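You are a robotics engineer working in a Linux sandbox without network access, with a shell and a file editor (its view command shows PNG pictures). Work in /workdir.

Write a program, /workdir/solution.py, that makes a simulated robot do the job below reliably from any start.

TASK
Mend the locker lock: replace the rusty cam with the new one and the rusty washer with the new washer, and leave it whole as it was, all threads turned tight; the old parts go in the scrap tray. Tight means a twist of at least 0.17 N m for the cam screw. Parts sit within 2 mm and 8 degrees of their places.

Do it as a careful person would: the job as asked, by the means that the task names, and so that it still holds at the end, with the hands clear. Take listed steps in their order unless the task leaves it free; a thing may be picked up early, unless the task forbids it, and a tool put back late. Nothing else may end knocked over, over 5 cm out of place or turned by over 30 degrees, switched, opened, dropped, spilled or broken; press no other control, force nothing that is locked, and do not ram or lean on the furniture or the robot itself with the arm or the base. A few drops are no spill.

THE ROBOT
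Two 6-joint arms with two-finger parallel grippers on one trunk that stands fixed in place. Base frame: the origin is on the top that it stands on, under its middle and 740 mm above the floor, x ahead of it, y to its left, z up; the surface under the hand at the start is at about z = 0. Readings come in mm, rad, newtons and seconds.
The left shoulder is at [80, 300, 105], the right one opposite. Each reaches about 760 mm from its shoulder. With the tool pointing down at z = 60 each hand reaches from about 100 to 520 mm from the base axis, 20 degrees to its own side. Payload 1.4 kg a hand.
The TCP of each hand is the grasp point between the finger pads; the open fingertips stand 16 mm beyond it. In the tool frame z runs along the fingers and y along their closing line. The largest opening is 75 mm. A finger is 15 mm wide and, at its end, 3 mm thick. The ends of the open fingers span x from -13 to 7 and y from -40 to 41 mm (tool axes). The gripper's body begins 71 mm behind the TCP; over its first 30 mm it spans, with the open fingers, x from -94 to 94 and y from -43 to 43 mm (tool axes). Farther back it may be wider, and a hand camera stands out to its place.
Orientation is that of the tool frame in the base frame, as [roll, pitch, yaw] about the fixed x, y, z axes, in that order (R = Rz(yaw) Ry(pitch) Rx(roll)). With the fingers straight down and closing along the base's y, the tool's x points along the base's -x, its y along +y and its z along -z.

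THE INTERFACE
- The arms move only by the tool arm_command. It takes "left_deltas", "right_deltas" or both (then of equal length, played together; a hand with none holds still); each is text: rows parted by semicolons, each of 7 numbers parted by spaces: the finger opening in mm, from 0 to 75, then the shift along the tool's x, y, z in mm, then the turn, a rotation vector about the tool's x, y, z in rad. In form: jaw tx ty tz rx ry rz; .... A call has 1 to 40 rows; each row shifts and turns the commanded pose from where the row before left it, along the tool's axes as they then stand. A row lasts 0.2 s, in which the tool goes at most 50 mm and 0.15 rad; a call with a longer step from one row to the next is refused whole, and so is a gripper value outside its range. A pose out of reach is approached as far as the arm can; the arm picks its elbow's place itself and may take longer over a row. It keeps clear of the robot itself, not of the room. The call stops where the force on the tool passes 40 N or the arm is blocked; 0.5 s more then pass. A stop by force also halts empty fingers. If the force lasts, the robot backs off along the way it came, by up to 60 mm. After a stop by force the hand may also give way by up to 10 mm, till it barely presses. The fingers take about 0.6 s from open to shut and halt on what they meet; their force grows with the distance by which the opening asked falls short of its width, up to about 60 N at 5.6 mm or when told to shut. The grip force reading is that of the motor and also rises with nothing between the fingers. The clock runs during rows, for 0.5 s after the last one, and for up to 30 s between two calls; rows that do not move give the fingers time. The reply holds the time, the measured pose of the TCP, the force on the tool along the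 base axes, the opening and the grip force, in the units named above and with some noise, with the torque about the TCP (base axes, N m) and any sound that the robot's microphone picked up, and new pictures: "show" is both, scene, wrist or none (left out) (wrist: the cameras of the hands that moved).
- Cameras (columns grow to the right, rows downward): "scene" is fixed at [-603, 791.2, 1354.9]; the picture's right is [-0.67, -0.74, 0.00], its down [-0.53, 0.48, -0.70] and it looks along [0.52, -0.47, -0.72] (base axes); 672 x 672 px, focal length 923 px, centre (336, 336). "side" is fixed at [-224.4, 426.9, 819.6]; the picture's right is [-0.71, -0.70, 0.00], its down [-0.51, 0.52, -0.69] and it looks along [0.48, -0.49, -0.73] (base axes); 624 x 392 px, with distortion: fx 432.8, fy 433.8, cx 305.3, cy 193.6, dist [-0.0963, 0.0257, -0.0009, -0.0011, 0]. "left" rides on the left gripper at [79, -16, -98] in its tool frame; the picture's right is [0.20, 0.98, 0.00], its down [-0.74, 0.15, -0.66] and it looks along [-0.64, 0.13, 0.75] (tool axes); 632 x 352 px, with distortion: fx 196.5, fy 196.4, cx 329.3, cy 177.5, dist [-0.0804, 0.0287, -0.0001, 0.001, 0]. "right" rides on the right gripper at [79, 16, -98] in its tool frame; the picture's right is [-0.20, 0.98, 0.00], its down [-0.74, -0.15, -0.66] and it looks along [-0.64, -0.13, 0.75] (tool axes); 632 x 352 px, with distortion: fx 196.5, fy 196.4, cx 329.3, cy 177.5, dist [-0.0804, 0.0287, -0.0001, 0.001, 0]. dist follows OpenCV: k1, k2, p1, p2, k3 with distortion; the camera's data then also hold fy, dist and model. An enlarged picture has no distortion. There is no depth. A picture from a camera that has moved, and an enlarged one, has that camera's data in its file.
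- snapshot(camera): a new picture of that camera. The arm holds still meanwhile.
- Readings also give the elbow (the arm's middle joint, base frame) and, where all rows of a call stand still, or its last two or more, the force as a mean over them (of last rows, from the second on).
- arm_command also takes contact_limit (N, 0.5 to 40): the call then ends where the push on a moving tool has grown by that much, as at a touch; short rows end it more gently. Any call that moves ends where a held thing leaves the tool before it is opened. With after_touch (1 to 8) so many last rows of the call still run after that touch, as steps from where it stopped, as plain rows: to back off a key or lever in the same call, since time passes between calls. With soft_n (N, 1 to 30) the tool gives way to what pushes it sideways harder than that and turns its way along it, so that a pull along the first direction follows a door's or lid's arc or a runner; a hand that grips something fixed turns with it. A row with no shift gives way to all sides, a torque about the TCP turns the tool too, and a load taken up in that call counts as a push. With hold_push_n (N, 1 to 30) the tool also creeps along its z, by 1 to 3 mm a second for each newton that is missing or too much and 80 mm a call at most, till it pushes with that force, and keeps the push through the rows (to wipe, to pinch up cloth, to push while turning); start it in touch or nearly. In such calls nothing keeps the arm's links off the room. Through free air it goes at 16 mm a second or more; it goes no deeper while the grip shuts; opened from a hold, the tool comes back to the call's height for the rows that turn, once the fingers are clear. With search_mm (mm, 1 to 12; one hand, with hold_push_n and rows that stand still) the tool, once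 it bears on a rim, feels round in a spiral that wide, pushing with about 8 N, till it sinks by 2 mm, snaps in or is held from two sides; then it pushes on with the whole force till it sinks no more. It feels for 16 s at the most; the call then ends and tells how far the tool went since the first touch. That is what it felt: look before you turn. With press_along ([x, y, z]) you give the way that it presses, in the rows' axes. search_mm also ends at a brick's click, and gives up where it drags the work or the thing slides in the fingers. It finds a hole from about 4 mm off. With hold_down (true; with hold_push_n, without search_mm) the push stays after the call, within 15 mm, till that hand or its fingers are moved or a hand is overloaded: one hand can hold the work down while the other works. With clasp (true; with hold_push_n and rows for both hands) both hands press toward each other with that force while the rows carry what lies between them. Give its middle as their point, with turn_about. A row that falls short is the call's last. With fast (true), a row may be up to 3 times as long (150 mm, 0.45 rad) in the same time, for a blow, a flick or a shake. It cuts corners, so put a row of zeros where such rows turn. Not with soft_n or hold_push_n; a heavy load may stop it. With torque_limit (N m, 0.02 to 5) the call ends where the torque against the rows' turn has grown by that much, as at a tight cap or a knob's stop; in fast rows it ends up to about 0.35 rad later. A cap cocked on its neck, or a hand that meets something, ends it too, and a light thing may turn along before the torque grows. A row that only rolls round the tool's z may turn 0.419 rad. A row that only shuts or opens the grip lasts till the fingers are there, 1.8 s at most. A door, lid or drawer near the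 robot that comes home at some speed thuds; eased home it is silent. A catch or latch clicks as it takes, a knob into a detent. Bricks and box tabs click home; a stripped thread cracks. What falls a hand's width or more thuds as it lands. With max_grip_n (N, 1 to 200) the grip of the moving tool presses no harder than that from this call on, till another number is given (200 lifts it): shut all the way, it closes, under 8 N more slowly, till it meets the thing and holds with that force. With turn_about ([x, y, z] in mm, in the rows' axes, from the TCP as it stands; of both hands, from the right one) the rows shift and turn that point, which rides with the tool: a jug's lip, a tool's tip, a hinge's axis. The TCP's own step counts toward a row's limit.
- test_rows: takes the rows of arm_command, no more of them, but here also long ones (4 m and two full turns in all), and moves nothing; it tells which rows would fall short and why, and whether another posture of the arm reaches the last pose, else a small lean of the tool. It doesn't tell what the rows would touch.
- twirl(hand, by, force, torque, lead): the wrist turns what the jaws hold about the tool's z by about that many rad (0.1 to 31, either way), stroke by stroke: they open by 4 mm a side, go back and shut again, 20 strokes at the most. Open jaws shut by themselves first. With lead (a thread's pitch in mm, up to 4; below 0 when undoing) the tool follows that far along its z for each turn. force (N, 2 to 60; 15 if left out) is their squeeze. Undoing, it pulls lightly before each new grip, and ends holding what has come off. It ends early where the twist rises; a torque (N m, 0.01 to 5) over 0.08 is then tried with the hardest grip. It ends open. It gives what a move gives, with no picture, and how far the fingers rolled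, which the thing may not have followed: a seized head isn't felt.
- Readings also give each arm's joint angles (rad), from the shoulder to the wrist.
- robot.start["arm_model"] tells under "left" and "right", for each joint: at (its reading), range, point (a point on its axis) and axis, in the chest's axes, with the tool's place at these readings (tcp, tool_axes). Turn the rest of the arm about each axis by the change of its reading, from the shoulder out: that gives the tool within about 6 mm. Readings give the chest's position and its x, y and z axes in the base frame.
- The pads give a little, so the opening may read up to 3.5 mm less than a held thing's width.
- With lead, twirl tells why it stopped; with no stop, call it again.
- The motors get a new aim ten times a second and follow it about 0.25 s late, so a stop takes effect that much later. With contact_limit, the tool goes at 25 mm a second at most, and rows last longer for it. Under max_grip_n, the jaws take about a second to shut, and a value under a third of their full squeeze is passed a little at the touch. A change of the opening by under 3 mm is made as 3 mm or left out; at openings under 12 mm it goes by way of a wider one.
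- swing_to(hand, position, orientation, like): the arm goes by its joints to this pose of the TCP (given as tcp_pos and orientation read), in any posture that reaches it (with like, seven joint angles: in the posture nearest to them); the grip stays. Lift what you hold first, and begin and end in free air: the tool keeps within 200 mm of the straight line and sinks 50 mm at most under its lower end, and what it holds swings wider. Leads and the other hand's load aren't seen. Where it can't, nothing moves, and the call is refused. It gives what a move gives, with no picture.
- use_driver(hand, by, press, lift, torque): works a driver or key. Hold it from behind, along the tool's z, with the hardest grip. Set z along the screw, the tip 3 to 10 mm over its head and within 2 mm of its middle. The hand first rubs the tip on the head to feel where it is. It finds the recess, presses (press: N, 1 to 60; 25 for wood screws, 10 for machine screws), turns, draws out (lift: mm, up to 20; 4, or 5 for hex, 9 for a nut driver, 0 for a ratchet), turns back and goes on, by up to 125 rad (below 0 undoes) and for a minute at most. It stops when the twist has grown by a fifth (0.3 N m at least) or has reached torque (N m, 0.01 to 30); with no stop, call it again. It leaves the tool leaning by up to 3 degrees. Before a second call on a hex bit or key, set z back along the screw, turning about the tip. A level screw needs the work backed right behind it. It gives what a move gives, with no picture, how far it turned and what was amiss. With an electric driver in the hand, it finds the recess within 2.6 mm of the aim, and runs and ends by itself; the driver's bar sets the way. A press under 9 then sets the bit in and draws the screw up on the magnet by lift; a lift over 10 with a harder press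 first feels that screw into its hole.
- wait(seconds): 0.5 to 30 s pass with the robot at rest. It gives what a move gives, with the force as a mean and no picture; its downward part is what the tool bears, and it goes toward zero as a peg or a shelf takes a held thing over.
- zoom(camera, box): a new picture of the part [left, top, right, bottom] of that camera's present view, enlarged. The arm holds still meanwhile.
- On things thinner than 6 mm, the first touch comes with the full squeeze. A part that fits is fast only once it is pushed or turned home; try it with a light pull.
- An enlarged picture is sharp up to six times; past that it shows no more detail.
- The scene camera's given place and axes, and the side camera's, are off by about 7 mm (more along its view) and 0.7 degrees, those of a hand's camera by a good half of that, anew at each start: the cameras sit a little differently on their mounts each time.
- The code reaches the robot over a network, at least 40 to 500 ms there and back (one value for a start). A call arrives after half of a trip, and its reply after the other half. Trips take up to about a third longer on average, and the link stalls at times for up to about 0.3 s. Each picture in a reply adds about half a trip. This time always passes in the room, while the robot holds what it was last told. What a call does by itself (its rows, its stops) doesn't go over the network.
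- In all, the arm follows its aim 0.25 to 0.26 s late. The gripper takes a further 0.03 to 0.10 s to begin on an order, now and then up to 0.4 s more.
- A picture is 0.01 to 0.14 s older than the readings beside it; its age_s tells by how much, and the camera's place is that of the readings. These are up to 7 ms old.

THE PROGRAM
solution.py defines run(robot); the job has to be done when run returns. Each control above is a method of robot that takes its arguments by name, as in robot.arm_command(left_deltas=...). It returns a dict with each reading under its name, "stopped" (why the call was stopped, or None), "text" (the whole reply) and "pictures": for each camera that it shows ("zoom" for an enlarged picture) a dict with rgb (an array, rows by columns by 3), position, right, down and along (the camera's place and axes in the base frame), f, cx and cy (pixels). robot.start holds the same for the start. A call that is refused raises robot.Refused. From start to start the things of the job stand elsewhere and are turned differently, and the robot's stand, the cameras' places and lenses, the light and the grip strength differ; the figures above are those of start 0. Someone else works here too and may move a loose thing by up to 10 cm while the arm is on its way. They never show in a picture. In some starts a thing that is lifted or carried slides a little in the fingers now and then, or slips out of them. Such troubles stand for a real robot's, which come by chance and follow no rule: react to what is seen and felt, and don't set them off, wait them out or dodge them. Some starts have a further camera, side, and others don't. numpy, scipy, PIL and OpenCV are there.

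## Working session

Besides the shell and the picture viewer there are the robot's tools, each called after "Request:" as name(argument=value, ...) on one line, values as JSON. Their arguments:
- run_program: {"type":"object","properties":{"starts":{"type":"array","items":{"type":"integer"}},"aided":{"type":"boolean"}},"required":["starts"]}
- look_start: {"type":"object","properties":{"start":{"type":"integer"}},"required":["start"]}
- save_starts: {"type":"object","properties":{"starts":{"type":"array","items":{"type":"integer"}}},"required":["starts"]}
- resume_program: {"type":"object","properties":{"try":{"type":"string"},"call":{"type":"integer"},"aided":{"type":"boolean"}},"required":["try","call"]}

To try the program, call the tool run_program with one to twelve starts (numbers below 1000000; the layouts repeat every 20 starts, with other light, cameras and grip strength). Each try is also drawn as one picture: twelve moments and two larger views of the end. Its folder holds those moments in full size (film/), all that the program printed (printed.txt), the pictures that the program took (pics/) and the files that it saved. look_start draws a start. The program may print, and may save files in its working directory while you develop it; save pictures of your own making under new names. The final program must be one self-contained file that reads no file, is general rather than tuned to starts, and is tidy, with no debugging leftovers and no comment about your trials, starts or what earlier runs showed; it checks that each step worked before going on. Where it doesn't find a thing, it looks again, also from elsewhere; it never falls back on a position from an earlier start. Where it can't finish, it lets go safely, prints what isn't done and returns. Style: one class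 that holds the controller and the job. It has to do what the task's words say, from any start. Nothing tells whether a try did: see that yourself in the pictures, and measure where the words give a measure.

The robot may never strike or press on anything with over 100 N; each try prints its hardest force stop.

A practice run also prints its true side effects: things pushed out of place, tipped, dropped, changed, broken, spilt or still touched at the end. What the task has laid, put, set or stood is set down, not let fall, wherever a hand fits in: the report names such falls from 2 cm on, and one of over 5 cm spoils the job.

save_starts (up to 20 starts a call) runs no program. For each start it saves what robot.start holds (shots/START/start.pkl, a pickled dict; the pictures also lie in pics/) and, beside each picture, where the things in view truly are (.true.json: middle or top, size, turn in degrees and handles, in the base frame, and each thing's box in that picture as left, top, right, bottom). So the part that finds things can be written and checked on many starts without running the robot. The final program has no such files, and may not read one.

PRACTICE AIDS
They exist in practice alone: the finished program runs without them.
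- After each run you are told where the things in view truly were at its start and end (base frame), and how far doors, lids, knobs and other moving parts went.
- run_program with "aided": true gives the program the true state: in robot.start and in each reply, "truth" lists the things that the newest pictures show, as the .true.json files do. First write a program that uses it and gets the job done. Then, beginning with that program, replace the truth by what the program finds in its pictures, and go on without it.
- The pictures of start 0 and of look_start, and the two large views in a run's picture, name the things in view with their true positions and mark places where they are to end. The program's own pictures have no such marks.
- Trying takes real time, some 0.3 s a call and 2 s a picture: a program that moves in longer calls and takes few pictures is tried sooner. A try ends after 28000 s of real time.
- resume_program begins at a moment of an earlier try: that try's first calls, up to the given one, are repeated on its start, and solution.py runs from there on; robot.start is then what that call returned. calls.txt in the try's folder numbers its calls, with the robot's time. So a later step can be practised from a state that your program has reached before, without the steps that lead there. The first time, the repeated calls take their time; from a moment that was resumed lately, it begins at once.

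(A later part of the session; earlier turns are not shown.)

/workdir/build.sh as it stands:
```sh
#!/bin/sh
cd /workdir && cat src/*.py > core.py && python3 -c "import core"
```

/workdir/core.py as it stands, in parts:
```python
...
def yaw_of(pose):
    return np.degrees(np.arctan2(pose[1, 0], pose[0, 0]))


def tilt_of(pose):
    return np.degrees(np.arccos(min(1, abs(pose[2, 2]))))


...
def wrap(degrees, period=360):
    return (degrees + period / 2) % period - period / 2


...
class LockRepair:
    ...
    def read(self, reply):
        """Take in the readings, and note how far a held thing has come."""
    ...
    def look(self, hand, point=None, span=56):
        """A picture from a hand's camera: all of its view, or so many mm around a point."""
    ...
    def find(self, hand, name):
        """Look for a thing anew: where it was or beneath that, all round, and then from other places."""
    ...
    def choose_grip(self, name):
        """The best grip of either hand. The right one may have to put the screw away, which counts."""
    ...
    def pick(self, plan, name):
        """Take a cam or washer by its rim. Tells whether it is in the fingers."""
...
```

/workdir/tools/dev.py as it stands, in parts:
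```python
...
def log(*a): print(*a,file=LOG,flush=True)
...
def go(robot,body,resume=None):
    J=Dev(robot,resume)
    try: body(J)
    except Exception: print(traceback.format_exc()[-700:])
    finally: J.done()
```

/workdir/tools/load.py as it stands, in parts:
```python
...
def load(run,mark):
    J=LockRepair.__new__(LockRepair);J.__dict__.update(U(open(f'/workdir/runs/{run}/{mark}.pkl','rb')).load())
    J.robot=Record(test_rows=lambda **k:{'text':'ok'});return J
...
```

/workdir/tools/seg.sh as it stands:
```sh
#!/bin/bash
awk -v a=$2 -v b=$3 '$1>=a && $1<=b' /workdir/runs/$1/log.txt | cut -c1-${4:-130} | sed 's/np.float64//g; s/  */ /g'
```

View /workdir/pics/a.png

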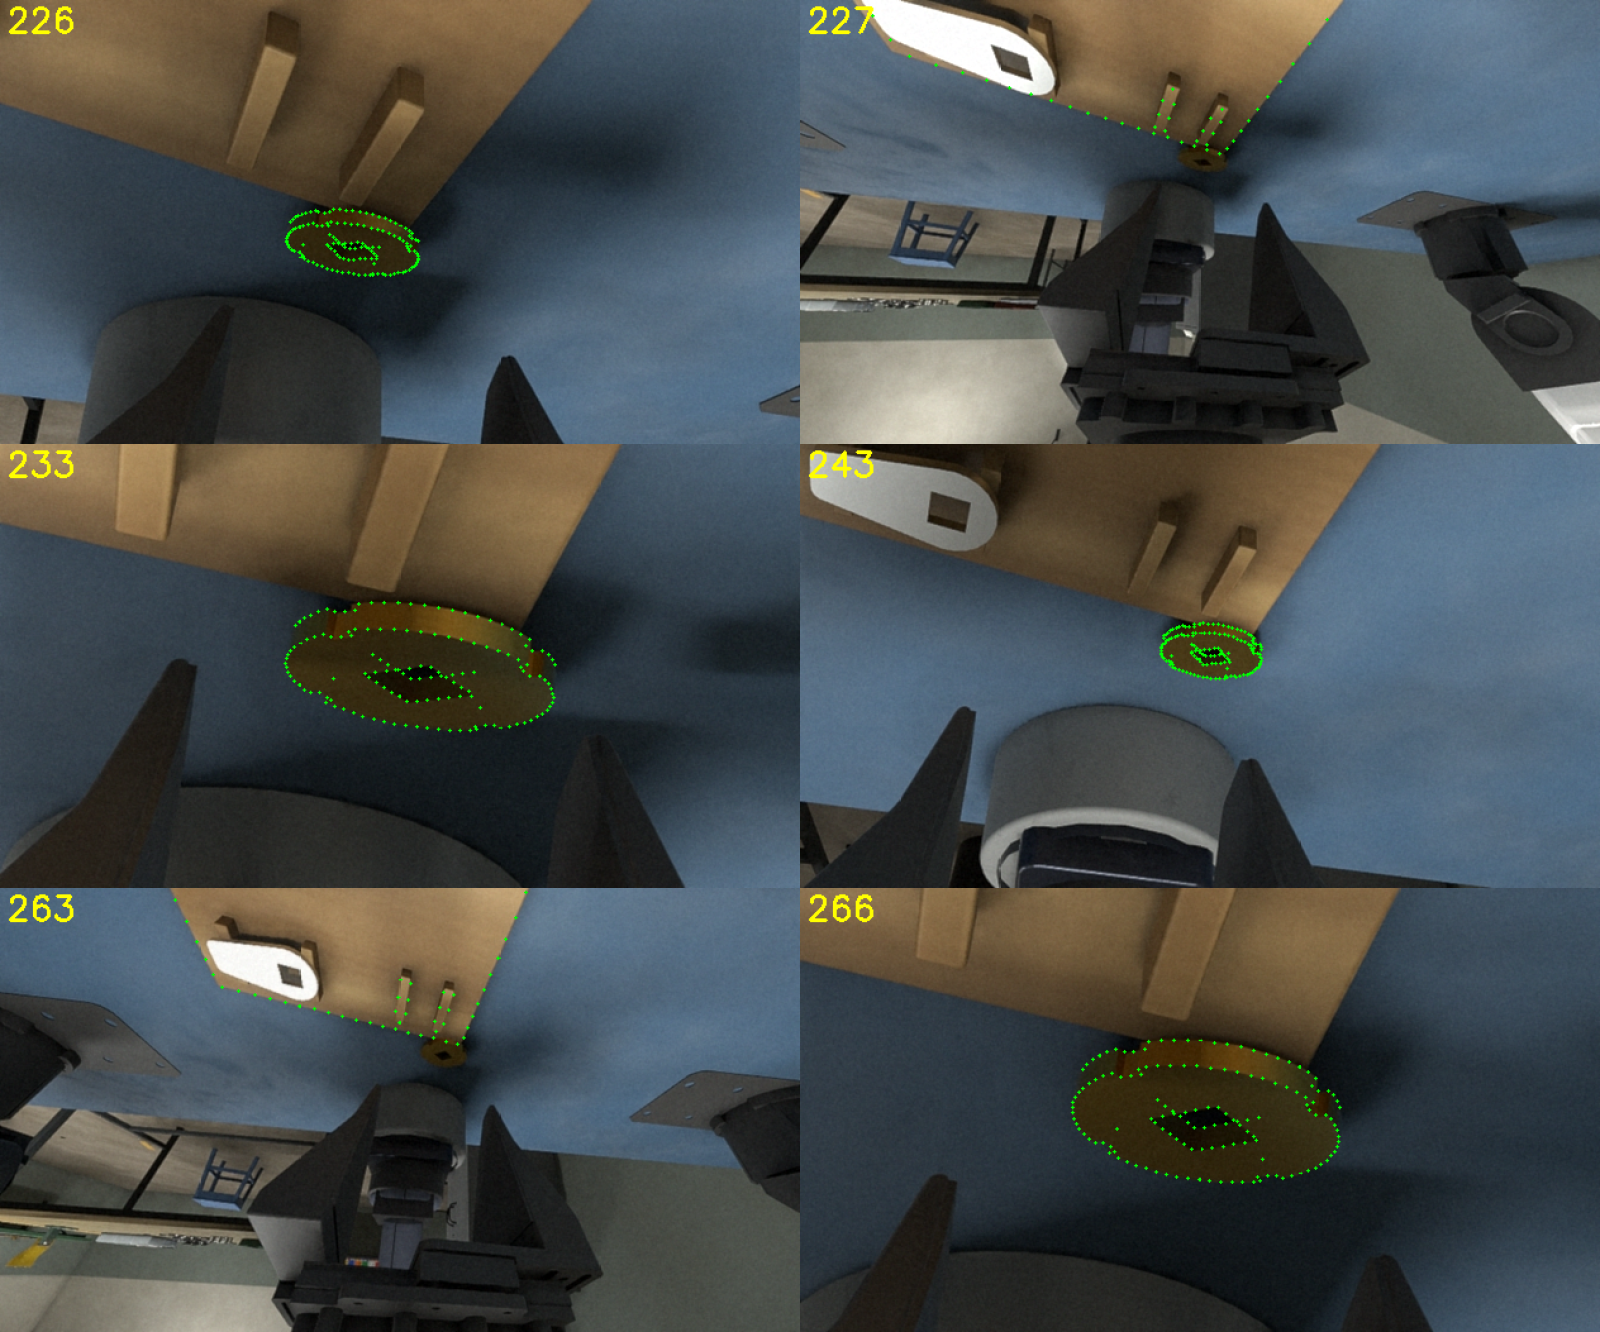

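View /workdir/runs/063_start127/film.png

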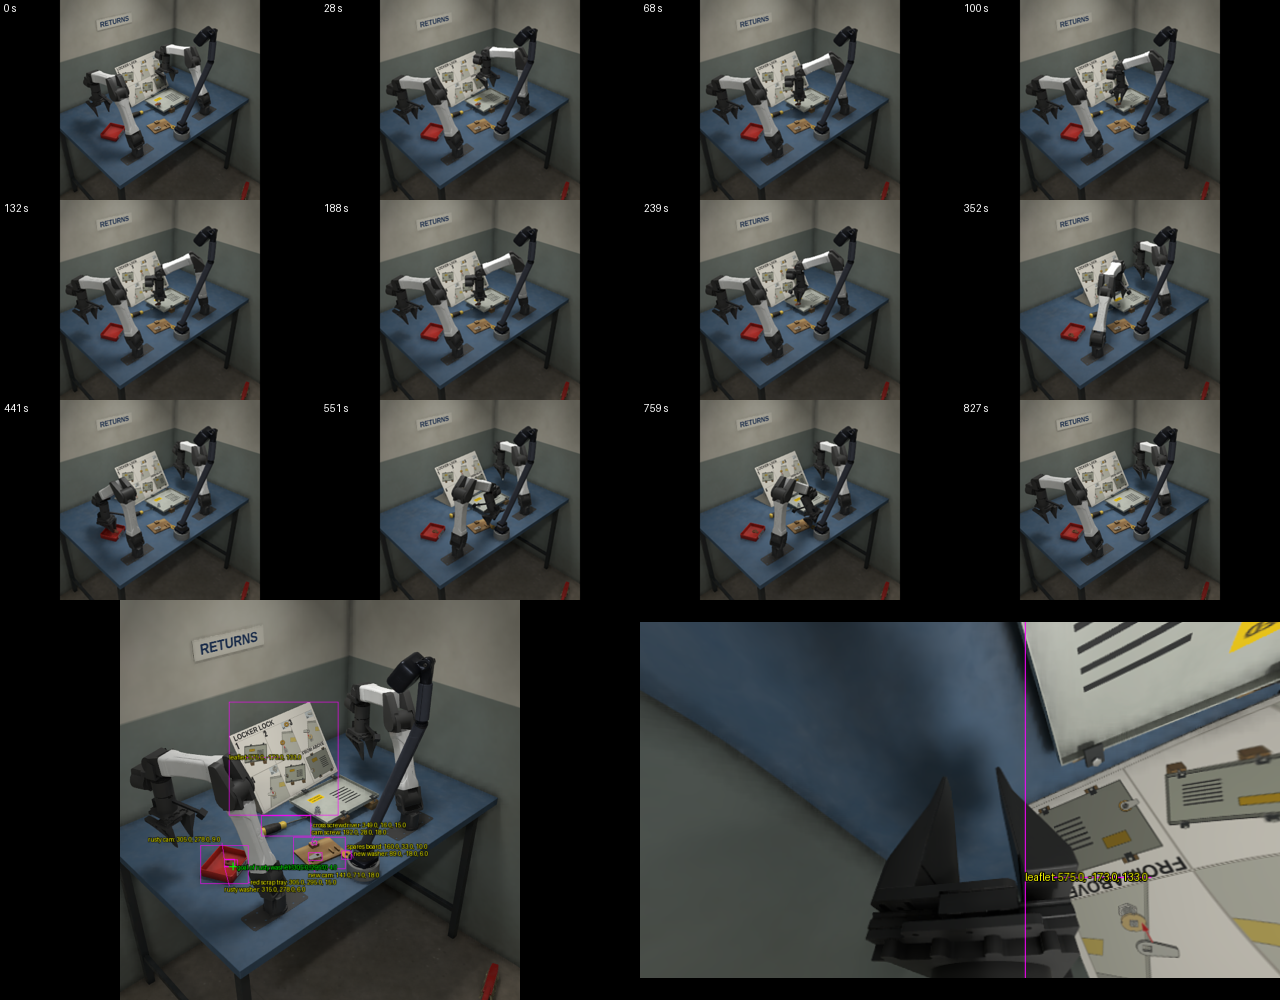

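```bash
cd /workdir && cat > /tmp/nd.py <<'EOF'
import sys,pickle,glob; sys.path[:0]=['/workdir','/workdir/tools']
import numpy as np
np.set_printoptions(precision=0,suppress=True,linewidth=200)
F,N=pickle.load(open('/workdir/runs/'+sys.argv[1]+'/fits.pkl','rb'))
L=[n for n in N if n[0]==sys.argv[2]]
print(len(L))
for n in L[int(sys.argv[3]):int(sys.argv[4])]:
    h,step,got,b,learn=n
    print((step*1e3),(got*1e3),(b[(step>0).astype(int),np.arange(6)]*1e3),learn)
EOF
python3 /tmp/nd.py 063_start127 left 0 75
```

```text
148
[ 0. 19.  8. -9. -5.  3.] [ 0. 13. 23. -9. -8. -0.] [10. 22. 20. 19. 18. 12.] True
[ 0. -1. -2. -7.  5.  0.] [ 1.  1. -6. -4.  6. -0.] [10. 30. 20. 19. 18. 12.] True
[  0.   9.   8. -14.  -3.   1.] [  0.   5.   9. -10.  -2.  -0.] [10. 22. 12. 21. 17. 14.] False
[ 0.  2.  3. -4.  2.  1.] [ 1. -1.  8. -5.  1.  1.] [10. 22. 12. 21. 17. 14.] False
[ 0.  0.  4. -9.  0.  5.] [-0. -2.  3. -3. -0.  2.] [10. 31. 11. 21. 17. 14.] False
[ 0.  0.  4. -5.  3.  1.] [ 1. -1.  1. -1.  2.  1.] [10. 31. 11. 21. 17. 14.] False
[-1.  0.  4. -5.  0.  0.] [-0.  0. -0.  0. -0. -0.] [10. 31. 11. 21. 17. 12.] False
[ 0.  0.  4. -5.  2.  1.] [ 0.  0. -0.  0.  0.  0.] [10. 31. 11. 21. 17. 14.] False
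[ 0.  0.  4. -5.  2.  1.] [ 1.  0. -1.  0.  0.  1.] [10. 31. 11. 21. 17. 14.] False
[-2.  0.  4. -5.  0.  0.] [-1. -0.  0. -0.  0.  1.] [10. 31. 11. 21. 17. 12.] False
[ 0.  0.  4. -5.  2.  0.] [ 0. -0.  0.  0. -0. -1.] [10. 31. 11. 21. 17. 12.] False
[  2.  30.   4. -19.  -8.   2.] [  2.  32.   8. -15.  -7.   1.] [10. 22. 11. 21. 17. 14.] True
[  0.   3.   0. -11.   0.   2.] [  1.   2.   1. -11.  -1.   0.] [10. 22. 18. 21. 17. 14.] True
[  0.  17.   8. -18.  -5.   0.] [ 2. 14.  2. -7. -0.  2.] [10. 22.  9. 21. 17. 12.] False
[  0.   6.   5. -10.   1.   0.] [ 0.  1. -1.  1.  2. -2.] [10. 22.  9. 21. 17. 12.] False
[  0.   6.   5. -10.   0.   1.] [-0.  0.  0. -0. -0.  2.] [10. 22.  9. 21. 17. 16.] False
[  0.   6.   5. -10.   0.   0.] [-1.  0.  0. -0.  0. -1.] [10. 22.  9. 21. 17. 12.] False
[  0.   5.   5. -10.  -1.   0.] [-0. -0.  0. -0.  0. -0.] [10. 22.  9. 21. 17. 12.] False
[  0.   5.   5. -10.  -2.   0.] [ 2. -0.  0. -0.  0.  0.] [10. 22.  9. 21. 17. 12.] False
[  0.   5.   5. -10.   1.   1.] [-0. -1.  0. -0.  1.  4.] [10. 22.  9. 21. 17. 16.] False
[  0.   6.   5. -10.   0.  -4.] [-0.  0.  0. -0.  0. -0.] [10. 22.  9. 21. 17. 12.] False
[  6.  12.   1. -12.  -5. -30.] [  7.  19.   2. -12.  -6. -25.] [10. 22.  9. 21. 17. 12.] True
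[  6.   8.   1. -13.  -4. -30.] [  7.  14.  -2.  -8.  -3. -24.] [ 9. 21.  9. 21. 16. 12.] True
[  4.   0.   4. -14.  -3. -30.] [  4.  -1.   1. -11.  -3. -22.] [ 9. 31. 10. 21. 16. 12.] True
[  2.  18.  12. -17.  -2. -13.] [  2.  18.  14. -14.  -1.  -8.] [ 9. 18. 11. 21. 16. 12.] False
[ 2. -2.  0. -8. -2. -7.] [ 3. -4. -1. -3.  1. -4.] [ 9. 31. 18. 21. 16. 12.] False
[ 0.  0.  3. -7. -2. -2.] [-0. -0.  1. -3. -1. -0.] [10. 31. 11. 21. 16. 12.] False
[ 0.  0.  3. -5. -1. -2.] [ 0. -2.  3. -4.  1. -0.] [10. 31. 11. 21. 16. 12.] False
[-2.  0.  6. -3. -2. -2.] [-2.  0.  3.  0. -1.  1.] [10. 31. 11. 21. 16. 12.] False
[ 0.  0.  2. -4. -4. -2.] [ 0. -0.  1. -1. -2. -1.] [10. 31. 11. 21. 16. 12.] False
[  3.  23.   4. -11.   0. -10.] [  2.  25.   4.  -6.  -0. -12.] [ 9. 18. 11. 21. 16. 12.] True
[ 0. -1.  2. -4.  6.  0.] [-0. -5.  3. -1.  7.  2.] [10. 31. 11. 21. 17. 12.] True
[  0.  16.   6. -23.   0.  -3.] [ -1.   7.   1. -12.  -1.  -1.] [10. 18. 11. 22. 16. 12.] False
[-2.  9.  7. -9.  5. -2.] [-4.  3.  0.  1.  8. -1.] [10. 18. 11. 22. 17. 12.] False
[ 2.  7.  5. -9. -3. -1.] [-1. -1.  0. -0. -0.  1.] [10. 18. 11. 22. 16. 12.] False
[ 2.  7.  6. -9. -3. -3.] [ 1. -1.  1.  0.  0.  1.] [10. 18. 11. 22. 16. 12.] False
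[  2.   7.   5. -10.  -2.  -4.] [ 1.  0. -0.  0.  0. -1.] [10. 18. 11. 22. 16. 12.] False
[  0.   7.   5. -10.  -4.  -3.] [-2.  1. -1.  0. -0.  0.] [10. 18. 11. 22. 16. 12.] False
[  2.   7.   5. -10.  -3.  -3.] [ 1. -1.  1. -0. -0.  1.] [10. 18. 11. 22. 16. 12.] False
[  2.   7.   5. -11.  -3.  -3.] [ 0.  0. -0. -0. -0.  0.] [10. 18. 11. 22. 16. 12.] False
[  6.  30.   2. -18.  -9.  -8.] [ 2. 20. -1.  4. -3. -3.] [10. 18. 11. 22. 16. 12.] True
[  3.  30.   0. -23.  -6. -13.] [-1. 17.  1. -1. -1. -2.] [12. 18. 18. 22. 16. 14.] True
[  3.  13.   0. -23.  -6. -12.] [ 1. -1.  1. -5.  0. -3.] [14. 18. 18. 22. 18. 14.] True
[  3.  13.   0. -19.  -5.  -7.] [ 5. -1.  1. -2. -0.  2.] [15. 18. 18. 22. 20. 14.] True
[  0.  12.   0. -19.  -2.  -7.] [-1.  2. -3. -2. -0. -2.] [10. 18. 18. 22. 22. 16.] True
[  0.  13.   0. -15.  -3.  -5.] [-1.  1. -0.  0. -2. -1.] [10. 18. 18. 22. 23. 18.] True
[  0.  12.   0. -15.  -2.  -5.] [ 1.  0.  0. -1. -0.  1.] [10. 18. 18. 22. 24. 19.] True
[  0.  12.   0. -15.  -1.  -4.] [-1. -0.  0. -0. -2. -1.] [10. 18. 18. 22. 25. 19.] True
[  0.  12.   0. -14.   0.  -5.] [-0.  0. -0.  0.  0. -0.] [10. 18. 18. 22. 24. 19.] True
[  0.  12.   0. -14.  -1.  -5.] [ 0.  0. -0. -0.  0. -2.] [10. 18. 18. 22. 24. 19.] True
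[  0.  12.   0. -14.   0.  -2.] [-0.  1. -0.  0.  0.  0.] [10. 18. 18. 22. 25. 19.] True
[  0.  12.   0. -14.  -1.  -3.] [ 0.  1. -1.  1. -1. -1.] [10. 18. 18. 22. 25. 19.] True
[  6.  30.   3. -16.  -9.  -7.] [ 4. 13.  1. -1. -7. -6.] [14. 18. 13. 22. 25. 19.] True
[  2.  30.   4. -19.  -2.  -8.] [-1. 18. -1.  1. -4. -7.] [15. 18. 14. 22. 25. 19.] True
[  2.  17.   2. -18.   0.  -3.] [ 1.  3.  1. -1.  1.  2.] [16. 18. 16. 22. 24. 19.] True
[  0.  15.   0. -16.  -2.  -5.] [ 0.  1. -1.  0. -0.  0.] [10. 18. 18. 22. 24. 19.] True
[  0.  14.   2. -17.  -2.  -5.] [ 1. -1.  5. -4. -0.  1.] [10. 18. 16. 22. 25. 19.] True
[  0.  12.   0. -16.  -1.  -4.] [-2. -0. -0. -1. -2. -1.] [10. 18. 18. 22. 26. 19.] True
[  1.  13.   0. -15.   0.  -4.] [ 0.  0. -0.  1.  0. -2.] [16. 18. 18. 22. 25. 19.] True
[  0.  13.   0. -15.  -1.  -3.] [ 0.  0. -0. -1. -0.  2.] [10. 18. 18. 22. 25. 19.] True
[  0.  13.   0. -14.  -1.  -5.] [-1.  1. -1.  1. -2. -1.] [10. 18. 18. 22. 25. 19.] True
[  0.  13.   0. -14.   0.  -5.] [ 2.  1. -1. -0.  2.  1.] [10. 18. 18. 22. 25. 19.] True
[  0.  11.   2. -15.   2.  -3.] [-1. -1.  0.  1.  7.  1.] [10. 18. 15. 22. 17. 19.] True
[  2.  13.   0. -15.  -4.  -3.] [ 1. -0.  0. -1. -2. -0.] [16. 18. 18. 22. 25. 19.] True
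[  5.  30.   2. -14.  -7. -11.] [ 7. 18. -1. -0. -7. -7.] [16. 18. 16. 22. 26. 19.] True
[  0.  30.   2. -16.  -2. -13.] [-1. 14.  1. -1. -1. -6.] [10. 18. 17. 22. 26. 19.] True
[  0.  26.   0. -17.  -4. -11.] [-1. 10.  2. -2. -3. -4.] [10. 18. 18. 22. 26. 19.] True
[  0.  15.   0. -18.  -2.  -9.] [ 0. -0.  0. -0. -1. -3.] [10. 18. 18. 22. 27. 19.] True
[  0.  15.   0. -18.  -1.  -5.] [-1.  0. -1.  1. -0. -1.] [10. 18. 18. 22. 27. 19.] True
[  0.  15.   0. -18.  -2.  -6.] [-1.  0. -1. -0. -0. -2.] [10. 18. 18. 22. 28. 19.] True
[  0.  16.   0. -16.  -3.  -4.] [-0.  0. -0. -1. -0.  0.] [10. 18. 18. 22. 29. 19.] True
[  2.  15.   0. -16.   0.  -3.] [-0.  4. -2.  3.  0. -2.] [15. 18. 18. 22. 29. 19.] True
[  0.  14.   0. -15.  -3.  -3.] [ 0.  2.  1. -1. -4.  1.] [10. 18. 18. 22. 29. 19.] True
[  0.  11.   0. -15.   0.  -4.] [ 0. -2.  2. -2. -0.  1.] [10. 18. 18. 22. 29. 19.] True
[  0.  11.   0. -15.   1.  -4.] [ 1.  0. -0. -0.  4.  0.] [10. 18. 18. 22. 14. 19.] True
```

```bash
cd /workdir && cat mk.py; cat > /tmp/body.py <<'EOF'
def run(robot):
    def body(J):
        R=J.robot.r
        seen=set()
        class Spy:
            def __getattr__(s,n):
                f=getattr(R,n)
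                if n in('start','Refused'): return f
                def call(**k):
                    r=f(**k)
                    if n=='arm_command':
                        h=J.left
                        extra=[l[:260] for l in r['text'].split('\n') if not l.startswith(('left_','right_','chest','time'))]
                        log(J.robot.n+1,'   TXT',np.round(r['left_tcp_pos'],1),'cmd',h.command[:3,3].round(1),'F',r['left_wrist_force'],r['left_ft_torque'],r['left_joint angles'],extra)
                    return r
                return call
        J.robot.r=Spy()
        J.failed=[]
        for _ in range(2):
            plan=J.choose_grip('new washer')
            ok=J.pick(plan,'new washer')
            for c in ('side','scene'):
                try: J.robot.zoom(camera=c,box=[250,150,450,276] if c=='side' else [300,280,500,480])
                except Exception as e: print(e)
            J.look(J.left)
            if ok: break
            J.find(plan.hand,'new washer')
    go(robot,body,'/workdir/runs/063_start127/scrap_rusty_washer.pkl')
EOF
python3 mk.py "$(cat /tmp/body.py)"
```

```text
"""mk.py [body] : solution.py = snapshot of core.py + dev logging"""
import sys,subprocess
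subprocess.run('./build.sh',check=True)
dev=open('/workdir/tools/dev.py').read()
dev=dev.replace("; sys.path.insert(0,'/workdir')\nimport core\nfrom core import *\n","\nclass _G:\n    def __getattr__(s,k): return globals()[k]\n    def __setattr__(s,k,v): globals()[k]=v\ncore=_G()\n").replace('vars(core)','dict(globals())')
body=sys.argv[1] if len(sys.argv)>1 else "def run(robot): go(robot,lambda J:J.run())"
open('/workdir/solution.py','w').write(open('/workdir/core.py').read()+'\n\n'+dev+'\n'+body+'\n')
```

Request:
resume_program(try="063_start127", call=222)

```text
start 127: the program ran to its end; ended at 484 s after 25 calls; force stops 0; side effects: rp stop is still touched; rp screw is still touched; picture: runs/064_start127/film.png
truly, at the start (base frame, mm): new washer middle [89.0, -18.0, 6.0], turned 128.0 degrees; new cam middle [141.0, 71.0, 18.0], turned -99.0 degrees; rusty cam middle [300.0, -79.0, 58.0], turned -90.0 degrees; scrap tray top [304.0, 294.0, 4.0], turned -64.0 degrees; red scrap tray middle [304.0, 294.0, 15.0], turned -64.0 degrees; leaflet middle [575.0, -173.0, 133.0], turned -84.0 degrees; cross screwdriver middle [349.0, 16.0, 15.0], turned -98.0 degrees; spares board middle [160.0, 33.0, 10.0], turned -99.0 degrees
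truly, at the end (base frame, mm): new washer middle [98.0, -9.0, 38.0], turned 127.0 degrees; new cam middle [141.0, 71.0, 18.0], turned -99.0 degrees; cam screw middle [363.0, -401.0, 112.0], turned -122.0 degrees; rusty cam middle [305.0, 278.0, 9.0], turned 16.0 degrees; rusty washer middle [315.0, 278.0, 6.0], turned 15.0 degrees; scrap tray top [305.0, 295.0, 4.0], turned -64.0 degrees; spares board middle [160.0, 33.0, 10.0], turned -99.0 degrees; cross screwdriver middle [349.0, 16.0, 15.0], turned -98.0 degrees; leaflet middle [575.0, -173.0, 133.0], turned -84.0 degrees; red scrap tray middle [305.0, 295.0, 15.0], turned -64.0 degrees
```

```bash
cd /workdir; cat runs/064_start127/log.txt | cut -c1-260 | sed 's/np.float64//g; s/  */ /g'; ls runs/064_start127/pics
```

```text
223 plan left cost 84.5 h150 l44 open 46 slack 15
224 TXT [208. -34.8 131. ] cmd [ 92.2 -22.1 58.9] F [-2.3, 3.5, -1.7] [-0.02, -0.08, 0.01] [1.063, 0.346, 0.0, 1.384, 1.442, 1.124, -1.815] ["left joints allow a turn about the tool's z of: [0.175, -1.047]"]
225 TXT [ 93.8 -16.3 53.3] cmd [ 92.2 -22.1 58.9] F [2.2, -1.9, 1.0] [0.03, 0.0, -0.01] [1.353, 0.169, 0.0, 1.922, 1.025, 1.107, -1.63] ["left joints allow a turn about the tool's z of: [0.349, -3.84]"]
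226 fit WASHER OK 0.81 0.72 [ 87.63 -14.08 10.95] yaw 44.8 [-16.4 0.7]
227 fit BOARD OK 0.79 0.29 [146.95 44.73 10.36] yaw 88.3 [-4.9 1.9]
228 plan left cost 94.9 h150 l44 open 46 slack 8
229 TXT [ 90.7 -10. 40.5] cmd [ 90.9 -12.2 42.7] F [0.5, -0.4, 0.3] [0.02, -0.01, 0.01] [1.347, 0.136, 0.0, 2.019, 0.92, 1.084, -1.569] ["left joints allow a turn about the tool's z of: [0.349, -3.84]"]
230 fit WASHER OK 0.81 0.72 [ 88.74 -12.79 10.55] yaw 44.9 [-16.2 0.4]
231 TXT [ 89.1 -12.4 31.9] cmd [ 89. -12.9 32.4] F [-1.0, 0.5, 0.7] [-0.01, -0.01, 0.01] [1.353, 0.166, 0.0, 2.021, 0.902, 1.082, -1.571] ["left joints allow a turn about the tool's z of: [0.349, -3.84]"]
232 TXT [ 91.3 -12.3 32. ] cmd [ 90.1 -11.4 31.2] F [0.7, -0.5, 0.6] [0.0, 0.01, -0.01] [1.346, 0.166, 0.0, 2.021, 0.902, 1.082, -1.574] ["left joints allow a turn about the tool's z of: [0.349, -3.84]"]
233 TXT [ 91. -12.3 31.9] cmd [ 90.1 -11.3 31.2] F [0.8, -0.1, 0.1] [0.0, 0.0, 0.02] [1.346, 0.166, 0.0, 2.021, 0.902, 1.082, -1.574] ["left joints allow a turn about the tool's z of: [0.349, -3.84]"]
234 TXT [ 90.3 -10.5 30.8] cmd [ 90.3 -11.4 31.2] F [-0.4, 1.0, 0.5] [0.01, 0.03, 0.02] [1.346, 0.166, 0.0, 2.026, 0.902, 1.082, -1.574] ["left joints allow a turn about the tool's z of: [0.349, -3.84]"]
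234 trim True 4 [-1.9 -3. -8.7] -> [-0.2 -0.81 0.24] [-1.3 -0.2 0.4]
235 fit WASHER OK 0.78 0.72 [ 88.03 -13.29 10.42] yaw 44.2 [-16.3 0.3]
236 TXT [ 90.5 -11.6 24.5] cmd [ 89.9 -13.1 26. ] F [0.9, -0.1, 1.1] [0.04, -0.03, 0.02] [1.347, 0.187, 0.0, 2.026, 0.892, 1.08, -1.585] ["left joints allow a turn about the tool's z of: [0.349, -3.84]"]
236 trim True 1 [-0.5 -2.8 -5.1] -> [ 0.68 -0.36 0.45] [-1.4 -0.4 0.3]
237 TXT [ 90.3 -11.6 24.6] cmd [ 89.9 -13.1 26. ] F [1.0, -1.3, -0.5] [-0.02, 0.0, 0.01] [1.347, 0.187, 0.0, 2.026, 0.892, 1.08, -1.585] ["left joints allow a turn about the tool's z of: [0.349, -3.84]"]
238 fit WASHER OK 0.76 0.68 [ 89.01 -13.14 10.94] yaw 44.6 [-16.5 0.3]
239 TXT [ 91.1 -12.7 26. ] cmd [ 91. -13.2 25.3] F [-0.5, -0.4, -0.5] [0.02, -0.03, 0.0] [1.347, 0.182, 0.0, 2.026, 0.888, 1.082, -1.58] ["left joints allow a turn about the tool's z of: [0.349, -3.84]"]
240 TXT [ 91.9 -12.4 25.6] cmd [ 92.2 -11.8 24.8] F [0.5, -0.3, -0.3] [0.02, 0.05, 0.01] [1.346, 0.182, 0.0, 2.026, 0.888, 1.087, -1.581] ["left joints allow a turn about the tool's z of: [0.349, -3.84]"]
241 TXT [ 92.4 -11.3 24.5] cmd [ 92.2 -11.9 24.8] F [-0.6, -0.3, -0.5] [0.01, -0.02, 0.0] [1.346, 0.182, 0.0, 2.032, 0.885, 1.091, -1.581] ["left joints allow a turn about the tool's z of: [0.349, -3.84]"]
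241 trim True 3 [ 0.7 -1.7 0.7] -> [-0.15 -0.47 0.26] [-1.4 -0. 0.3]
242 TXT [ 92.4 -11.3 24.5] cmd [ 92.2 -11.9 24.8] F [0.5, 0.0, -0.4] [-0.03, 0.0, -0.01] [1.346, 0.182, 0.0, 2.032, 0.885, 1.091, -1.581] ["left joints allow a turn about the tool's z of: [0.349, -3.84]"]
243 TXT [102.7 -5. 38.6] cmd [105.7 -7.1 51.1] F [-0.1, 0.2, -2.4] [-0.05, 0.01, 0.03] [1.309, 0.175, 0.0, 1.979, 0.986, 1.091, -1.616] ["left joints allow a turn about the tool's z of: [0.349, -3.84]"]
244 TXT [101.9 -4.5 56.1] cmd [102.7 -5. 68.6] F [1.1, -0.7, -1.5] [-0.07, -0.02, -0.02] [1.311, 0.164, 0.0, 1.916, 1.073, 1.091, -1.618] ["left joints allow a turn about the tool's z of: [0.349, -3.84]"]
244 pick ['.', 'new washer'] -> True w 30.8 9.5 t 483.4
261_zoom.json
261_zoom.png
265_zoom.json
265_zoom.png
266_zoom.json
266_zoom.png
270_zoom.json
270_zoom.png
275_zoom.json
275_zoom.png
278_zoom.json
278_zoom.png
285_zoom.json
285_zoom.png
286_zoom.json
286_zoom.png
287_zoom.json
287_zoom.png
```

```bash
cd /workdir && python3 - <<'EOF'
s=open('/tmp/body.py').read()
s=s.replace("        J.failed=[]\n","""        J.failed=[]
        G=J.grips
        def grips(hand,name,toll=0):
            for o in G(hand,name,toll):
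                if not hasattr(J,'second'): yield o
                elif abs(wrap(yaw_of(o.grip)+180)%360-135)<3 and abs(tilt_of(o.grip)-37)<1: yield o
        J.grips=grips
""").replace("            ok=J.pick","            J.second=1\n            ok=J.pick").replace("if not l.startswith(('left_','right_','chest','time'))","if not l.startswith(('left_','right_','chest','time')) and 'allow a turn' not in l").replace("            J.look(J.left)\n","")
s=s.replace("""            for c in ('side','scene'):
                try: J.robot.zoom(camera=c,box=[250,150,450,276] if c=='side' else [300,280,500,480])
                except Exception as e: print(e)
""","            J.look(J.left)\n")
open('/tmp/body.py','w').write(s)
EOF
python3 mk.py "$(cat /tmp/body.py)"
```

```text
(no output)
```

Request:
resume_program(try="063_start127", call=222)

```text
start 127: the program ran to its end; ended at 494 s after 35 calls; force stops 0; side effects: rp stop is still touched; rp screw is still touched; picture: runs/065_start127/film.png
truly, at the start (base frame, mm): new washer middle [89.0, -18.0, 6.0], turned 128.0 degrees; new cam middle [141.0, 71.0, 18.0], turned -99.0 degrees; rusty cam middle [300.0, -79.0, 58.0], turned -90.0 degrees; scrap tray top [304.0, 294.0, 4.0], turned -64.0 degrees; red scrap tray middle [304.0, 294.0, 15.0], turned -64.0 degrees; leaflet middle [575.0, -173.0, 133.0], turned -84.0 degrees; cross screwdriver middle [349.0, 16.0, 15.0], turned -98.0 degrees; spares board middle [160.0, 33.0, 10.0], turned -99.0 degrees
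truly, at the end (base frame, mm): new washer middle [95.0, -17.0, 40.0], turned 127.0 degrees; new cam middle [141.0, 71.0, 18.0], turned -99.0 degrees; cam screw middle [363.0, -401.0, 112.0], turned -122.0 degrees; rusty cam middle [305.0, 278.0, 9.0], turned 16.0 degrees; rusty washer middle [315.0, 278.0, 6.0], turned 15.0 degrees; scrap tray top [305.0, 295.0, 4.0], turned -64.0 degrees; spares board middle [160.0, 33.0, 10.0], turned -99.0 degrees; cross screwdriver middle [349.0, 16.0, 15.0], turned -98.0 degrees; leaflet middle [575.0, -173.0, 133.0], turned -84.0 degrees; red scrap tray middle [305.0, 295.0, 15.0], turned -64.0 degrees
```

```bash
cd /workdir; cat runs/065_start127/log.txt | cut -c1-360 | sed 's/np.float64//g; s/  */ /g'; cat runs/065_start127/printed.txt
```

```text
223 plan left cost 84.5 h150 l44 open 46 slack 15
224 TXT [207.9 -35. 130.5] cmd [ 92.2 -22.1 58.9] F [-2.4, 3.4, -1.7] [-0.02, -0.09, 0.01] [1.065, 0.349, 0.0, 1.382, 1.442, 1.126, -1.813] []
225 TXT [ 93.7 -16.7 53.5] cmd [ 92.2 -22.1 58.9] F [2.2, -1.9, 1.0] [0.03, -0.01, -0.01] [1.354, 0.171, 0.0, 1.92, 1.025, 1.107, -1.632] []
226 fit WASHER OK 0.79 0.72 [ 87.46 -14.23 11. ] yaw 45.1 [-16.3 0.8]
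227 fit BOARD OK 0.83 0.28 [152.28 44.07 11.9 ] yaw 86.5 [-1.4 0.2]
228 plan left cost 92.0 h135 l37 open 46 slack 8
229 TXT [ 89.1 -13.8 40.8] cmd [ 88.9 -14.1 42.9] F [0.4, -0.3, 0.1] [-0.01, -0.01, 0.01] [1.426, 0.232, 0.0, 1.887, 1.08, 1.22, -1.749] []
230 fit WASHER OK 0.82 0.72 [ 90.32 -12.1 11.8 ] yaw 44.8 [-17.1 0.7]
231 TXT [ 88.2 -12.8 34.2] cmd [ 88.2 -14. 33.3] F [-0.9, 0.1, 0.8] [0.0, -0.01, 0.01] [1.431, 0.25, 0.0, 1.89, 1.075, 1.223, -1.751] []
232 TXT [ 90.2 -12.7 34.2] cmd [ 89.5 -12.3 32.5] F [0.6, -1.0, 0.7] [0.0, 0.01, -0.02] [1.426, 0.25, 0.0, 1.892, 1.075, 1.227, -1.756] []
233 TXT [ 90.2 -12.5 34.1] cmd [ 89.7 -12.4 32.5] F [1.1, -0.8, -0.6] [0.03, 0.02, 0.0] [1.426, 0.25, 0.0, 1.892, 1.075, 1.227, -1.756] []
234 TXT [ 90.1 -12.5 34. ] cmd [ 89.6 -12.4 32.5] F [0.3, 0.9, -0.4] [-0.04, 0.0, 0.04] [1.426, 0.25, 0.0, 1.892, 1.075, 1.227, -1.756] []
235 TXT [ 90.3 -12.3 33.7] cmd [ 89.7 -12.3 32.5] F [-0.1, -0.8, -0.1] [0.02, 0.01, 0.0] [1.424, 0.25, 0.0, 1.892, 1.075, 1.227, -1.756] []
235 trim True 5 [-1. -0.1 -7.9] -> [-0.72 0.05 -1.37] [-1. -0.4 0.1]
236 fit WASHER OK 0.82 0.72 [ 90.18 -12.6 11.81] yaw 44.9 [-17.1 0.7]
237 TXT [ 89.6 -13.6 32.7] cmd [ 89.7 -14.5 26.9] F [0.2, -0.1, 1.5] [0.04, 0.01, 0.0] [1.429, 0.251, 0.0, 1.894, 1.066, 1.227, -1.756] ["left hand out of reach, approached as far as the arm can: row 1 (row 1: the arm would meet the robot's body; short by 7.0 mm and 0.017 rad)"]
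237 SOUND left hand out of reach, approached as far as the arm can: row 1 (row 1: the arm would meet the robot's body; short by 7.0 mm and 0.017 rad)
240 TXT [ 90.1 -10.4 24.5] cmd [ 91.2 -12.8 26.7] F [0.4, -0.8, -0.2] [0.0, 0.01, -0.01] [1.428, 0.269, 0.0, 1.908, 1.058, 1.232, -1.761] []
241 TXT [ 91.4 -12.6 27.2] cmd [ 91.2 -12.9 26.5] F [-0.4, 0.0, 0.1] [0.01, 0.01, -0.02] [1.424, 0.26, 0.0, 1.906, 1.052, 1.23, -1.759] []
242 TXT [ 91.5 -12.8 26.7] cmd [ 91.3 -12.9 26.5] F [-1.1, 0.7, -0.3] [-0.02, 0.01, -0.02] [1.424, 0.26, 0.0, 1.909, 1.047, 1.23, -1.759] []
242 trim True 6 [-0.6 -2.4 -7. ] -> [-0.28 -0.01 -0.26] [-0.8 -0.2 0.3]
243 TXT [ 91.5 -12.6 26.7] cmd [ 91.3 -12.9 26.5] F [0.2, -0.6, 0.2] [-0.02, 0.0, -0.01] [1.424, 0.26, 0.0, 1.909, 1.047, 1.23, -1.759] []
244 fit WASHER OK 0.81 0.68 [ 89.6 -12.82 11.62] yaw 44.8 [-17.1 0.7]
245 TXT [ 90.5 -13.4 26.5] cmd [ 89.8 -14.5 26. ] F [0.1, 0.2, 0.5] [0.0, 0.02, -0.04] [1.428, 0.26, 0.0, 1.909, 1.045, 1.23, -1.759] ["left hand out of reach, approached as far as the arm can: row 1 (row 1: the arm would meet the robot's body; short by 7.0 mm and 0.017 rad)"]
245 SOUND left hand out of reach, approached as far as the arm can: row 1 (row 1: the arm would meet the robot's body; short by 7.0 mm and 0.017 rad)
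248 TXT [ 91.3 -13.2 26.5] cmd [ 90.9 -13.1 25.5] F [-0.1, -0.1, 0.7] [0.05, 0.03, -0.03] [1.424, 0.26, 0.0, 1.909, 1.045, 1.23, -1.759] ["left hand out of reach, approached as far as the arm can: row 1 (row 1: the arm would meet the robot's body; short by 7.0 mm and 0.017 rad)"]
248 SOUND left hand out of reach, approached as far as the arm can: row 1 (row 1: the arm would meet the robot's body; short by 7.0 mm and 0.017 rad)
251 TXT [ 90.8 -13.1 26.5] cmd [ 91. -13.1 25.6] F [0.7, -0.8, 0.8] [0.05, 0.0, 0.04] [1.426, 0.26, 0.0, 1.909, 1.045, 1.23, -1.759] ["left hand out of reach, approached as far as the arm can: row 1 (row 1: the arm would meet the robot's body; short by 9.0 mm and 0.017 rad)"]
251 SOUND left hand out of reach, approached as far as the arm can: row 1 (row 1: the arm would meet the robot's body; short by 9.0 mm and 0.017 rad)
253 trim True 9 [-1.8 -2. -0.7] -> [-0.22 -0.37 -1.12] [-0.9 -0.3 0.3]
254 TXT [ 90.9 -12.5 26.6] cmd [ 90.8 -13.1 26.5] F [0.9, 1.0, -0.4] [0.01, 0.01, 0.0] [1.426, 0.26, 0.0, 1.909, 1.047, 1.23, -1.759] []
255 TXT [ 98.7 -13.5 44.1] cmd [101. -13.2 54.8] F [-0.7, 0.8, -1.5] [-0.04, 0.03, 0.03] [1.401, 0.26, 0.0, 1.838, 1.14, 1.232, -1.777] []
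256 TXT [ 98.3 -14.3 61.1] cmd [ 98.7 -13.5 74.1] F [-1.0, 0.6, -1.5] [-0.08, -0.04, -0.02] [1.403, 0.26, 0.0, 1.768, 1.223, 1.232, -1.778] []
256 pick ['.', 'new washer'] -> True w 30.8 9.5 t 493.4
```

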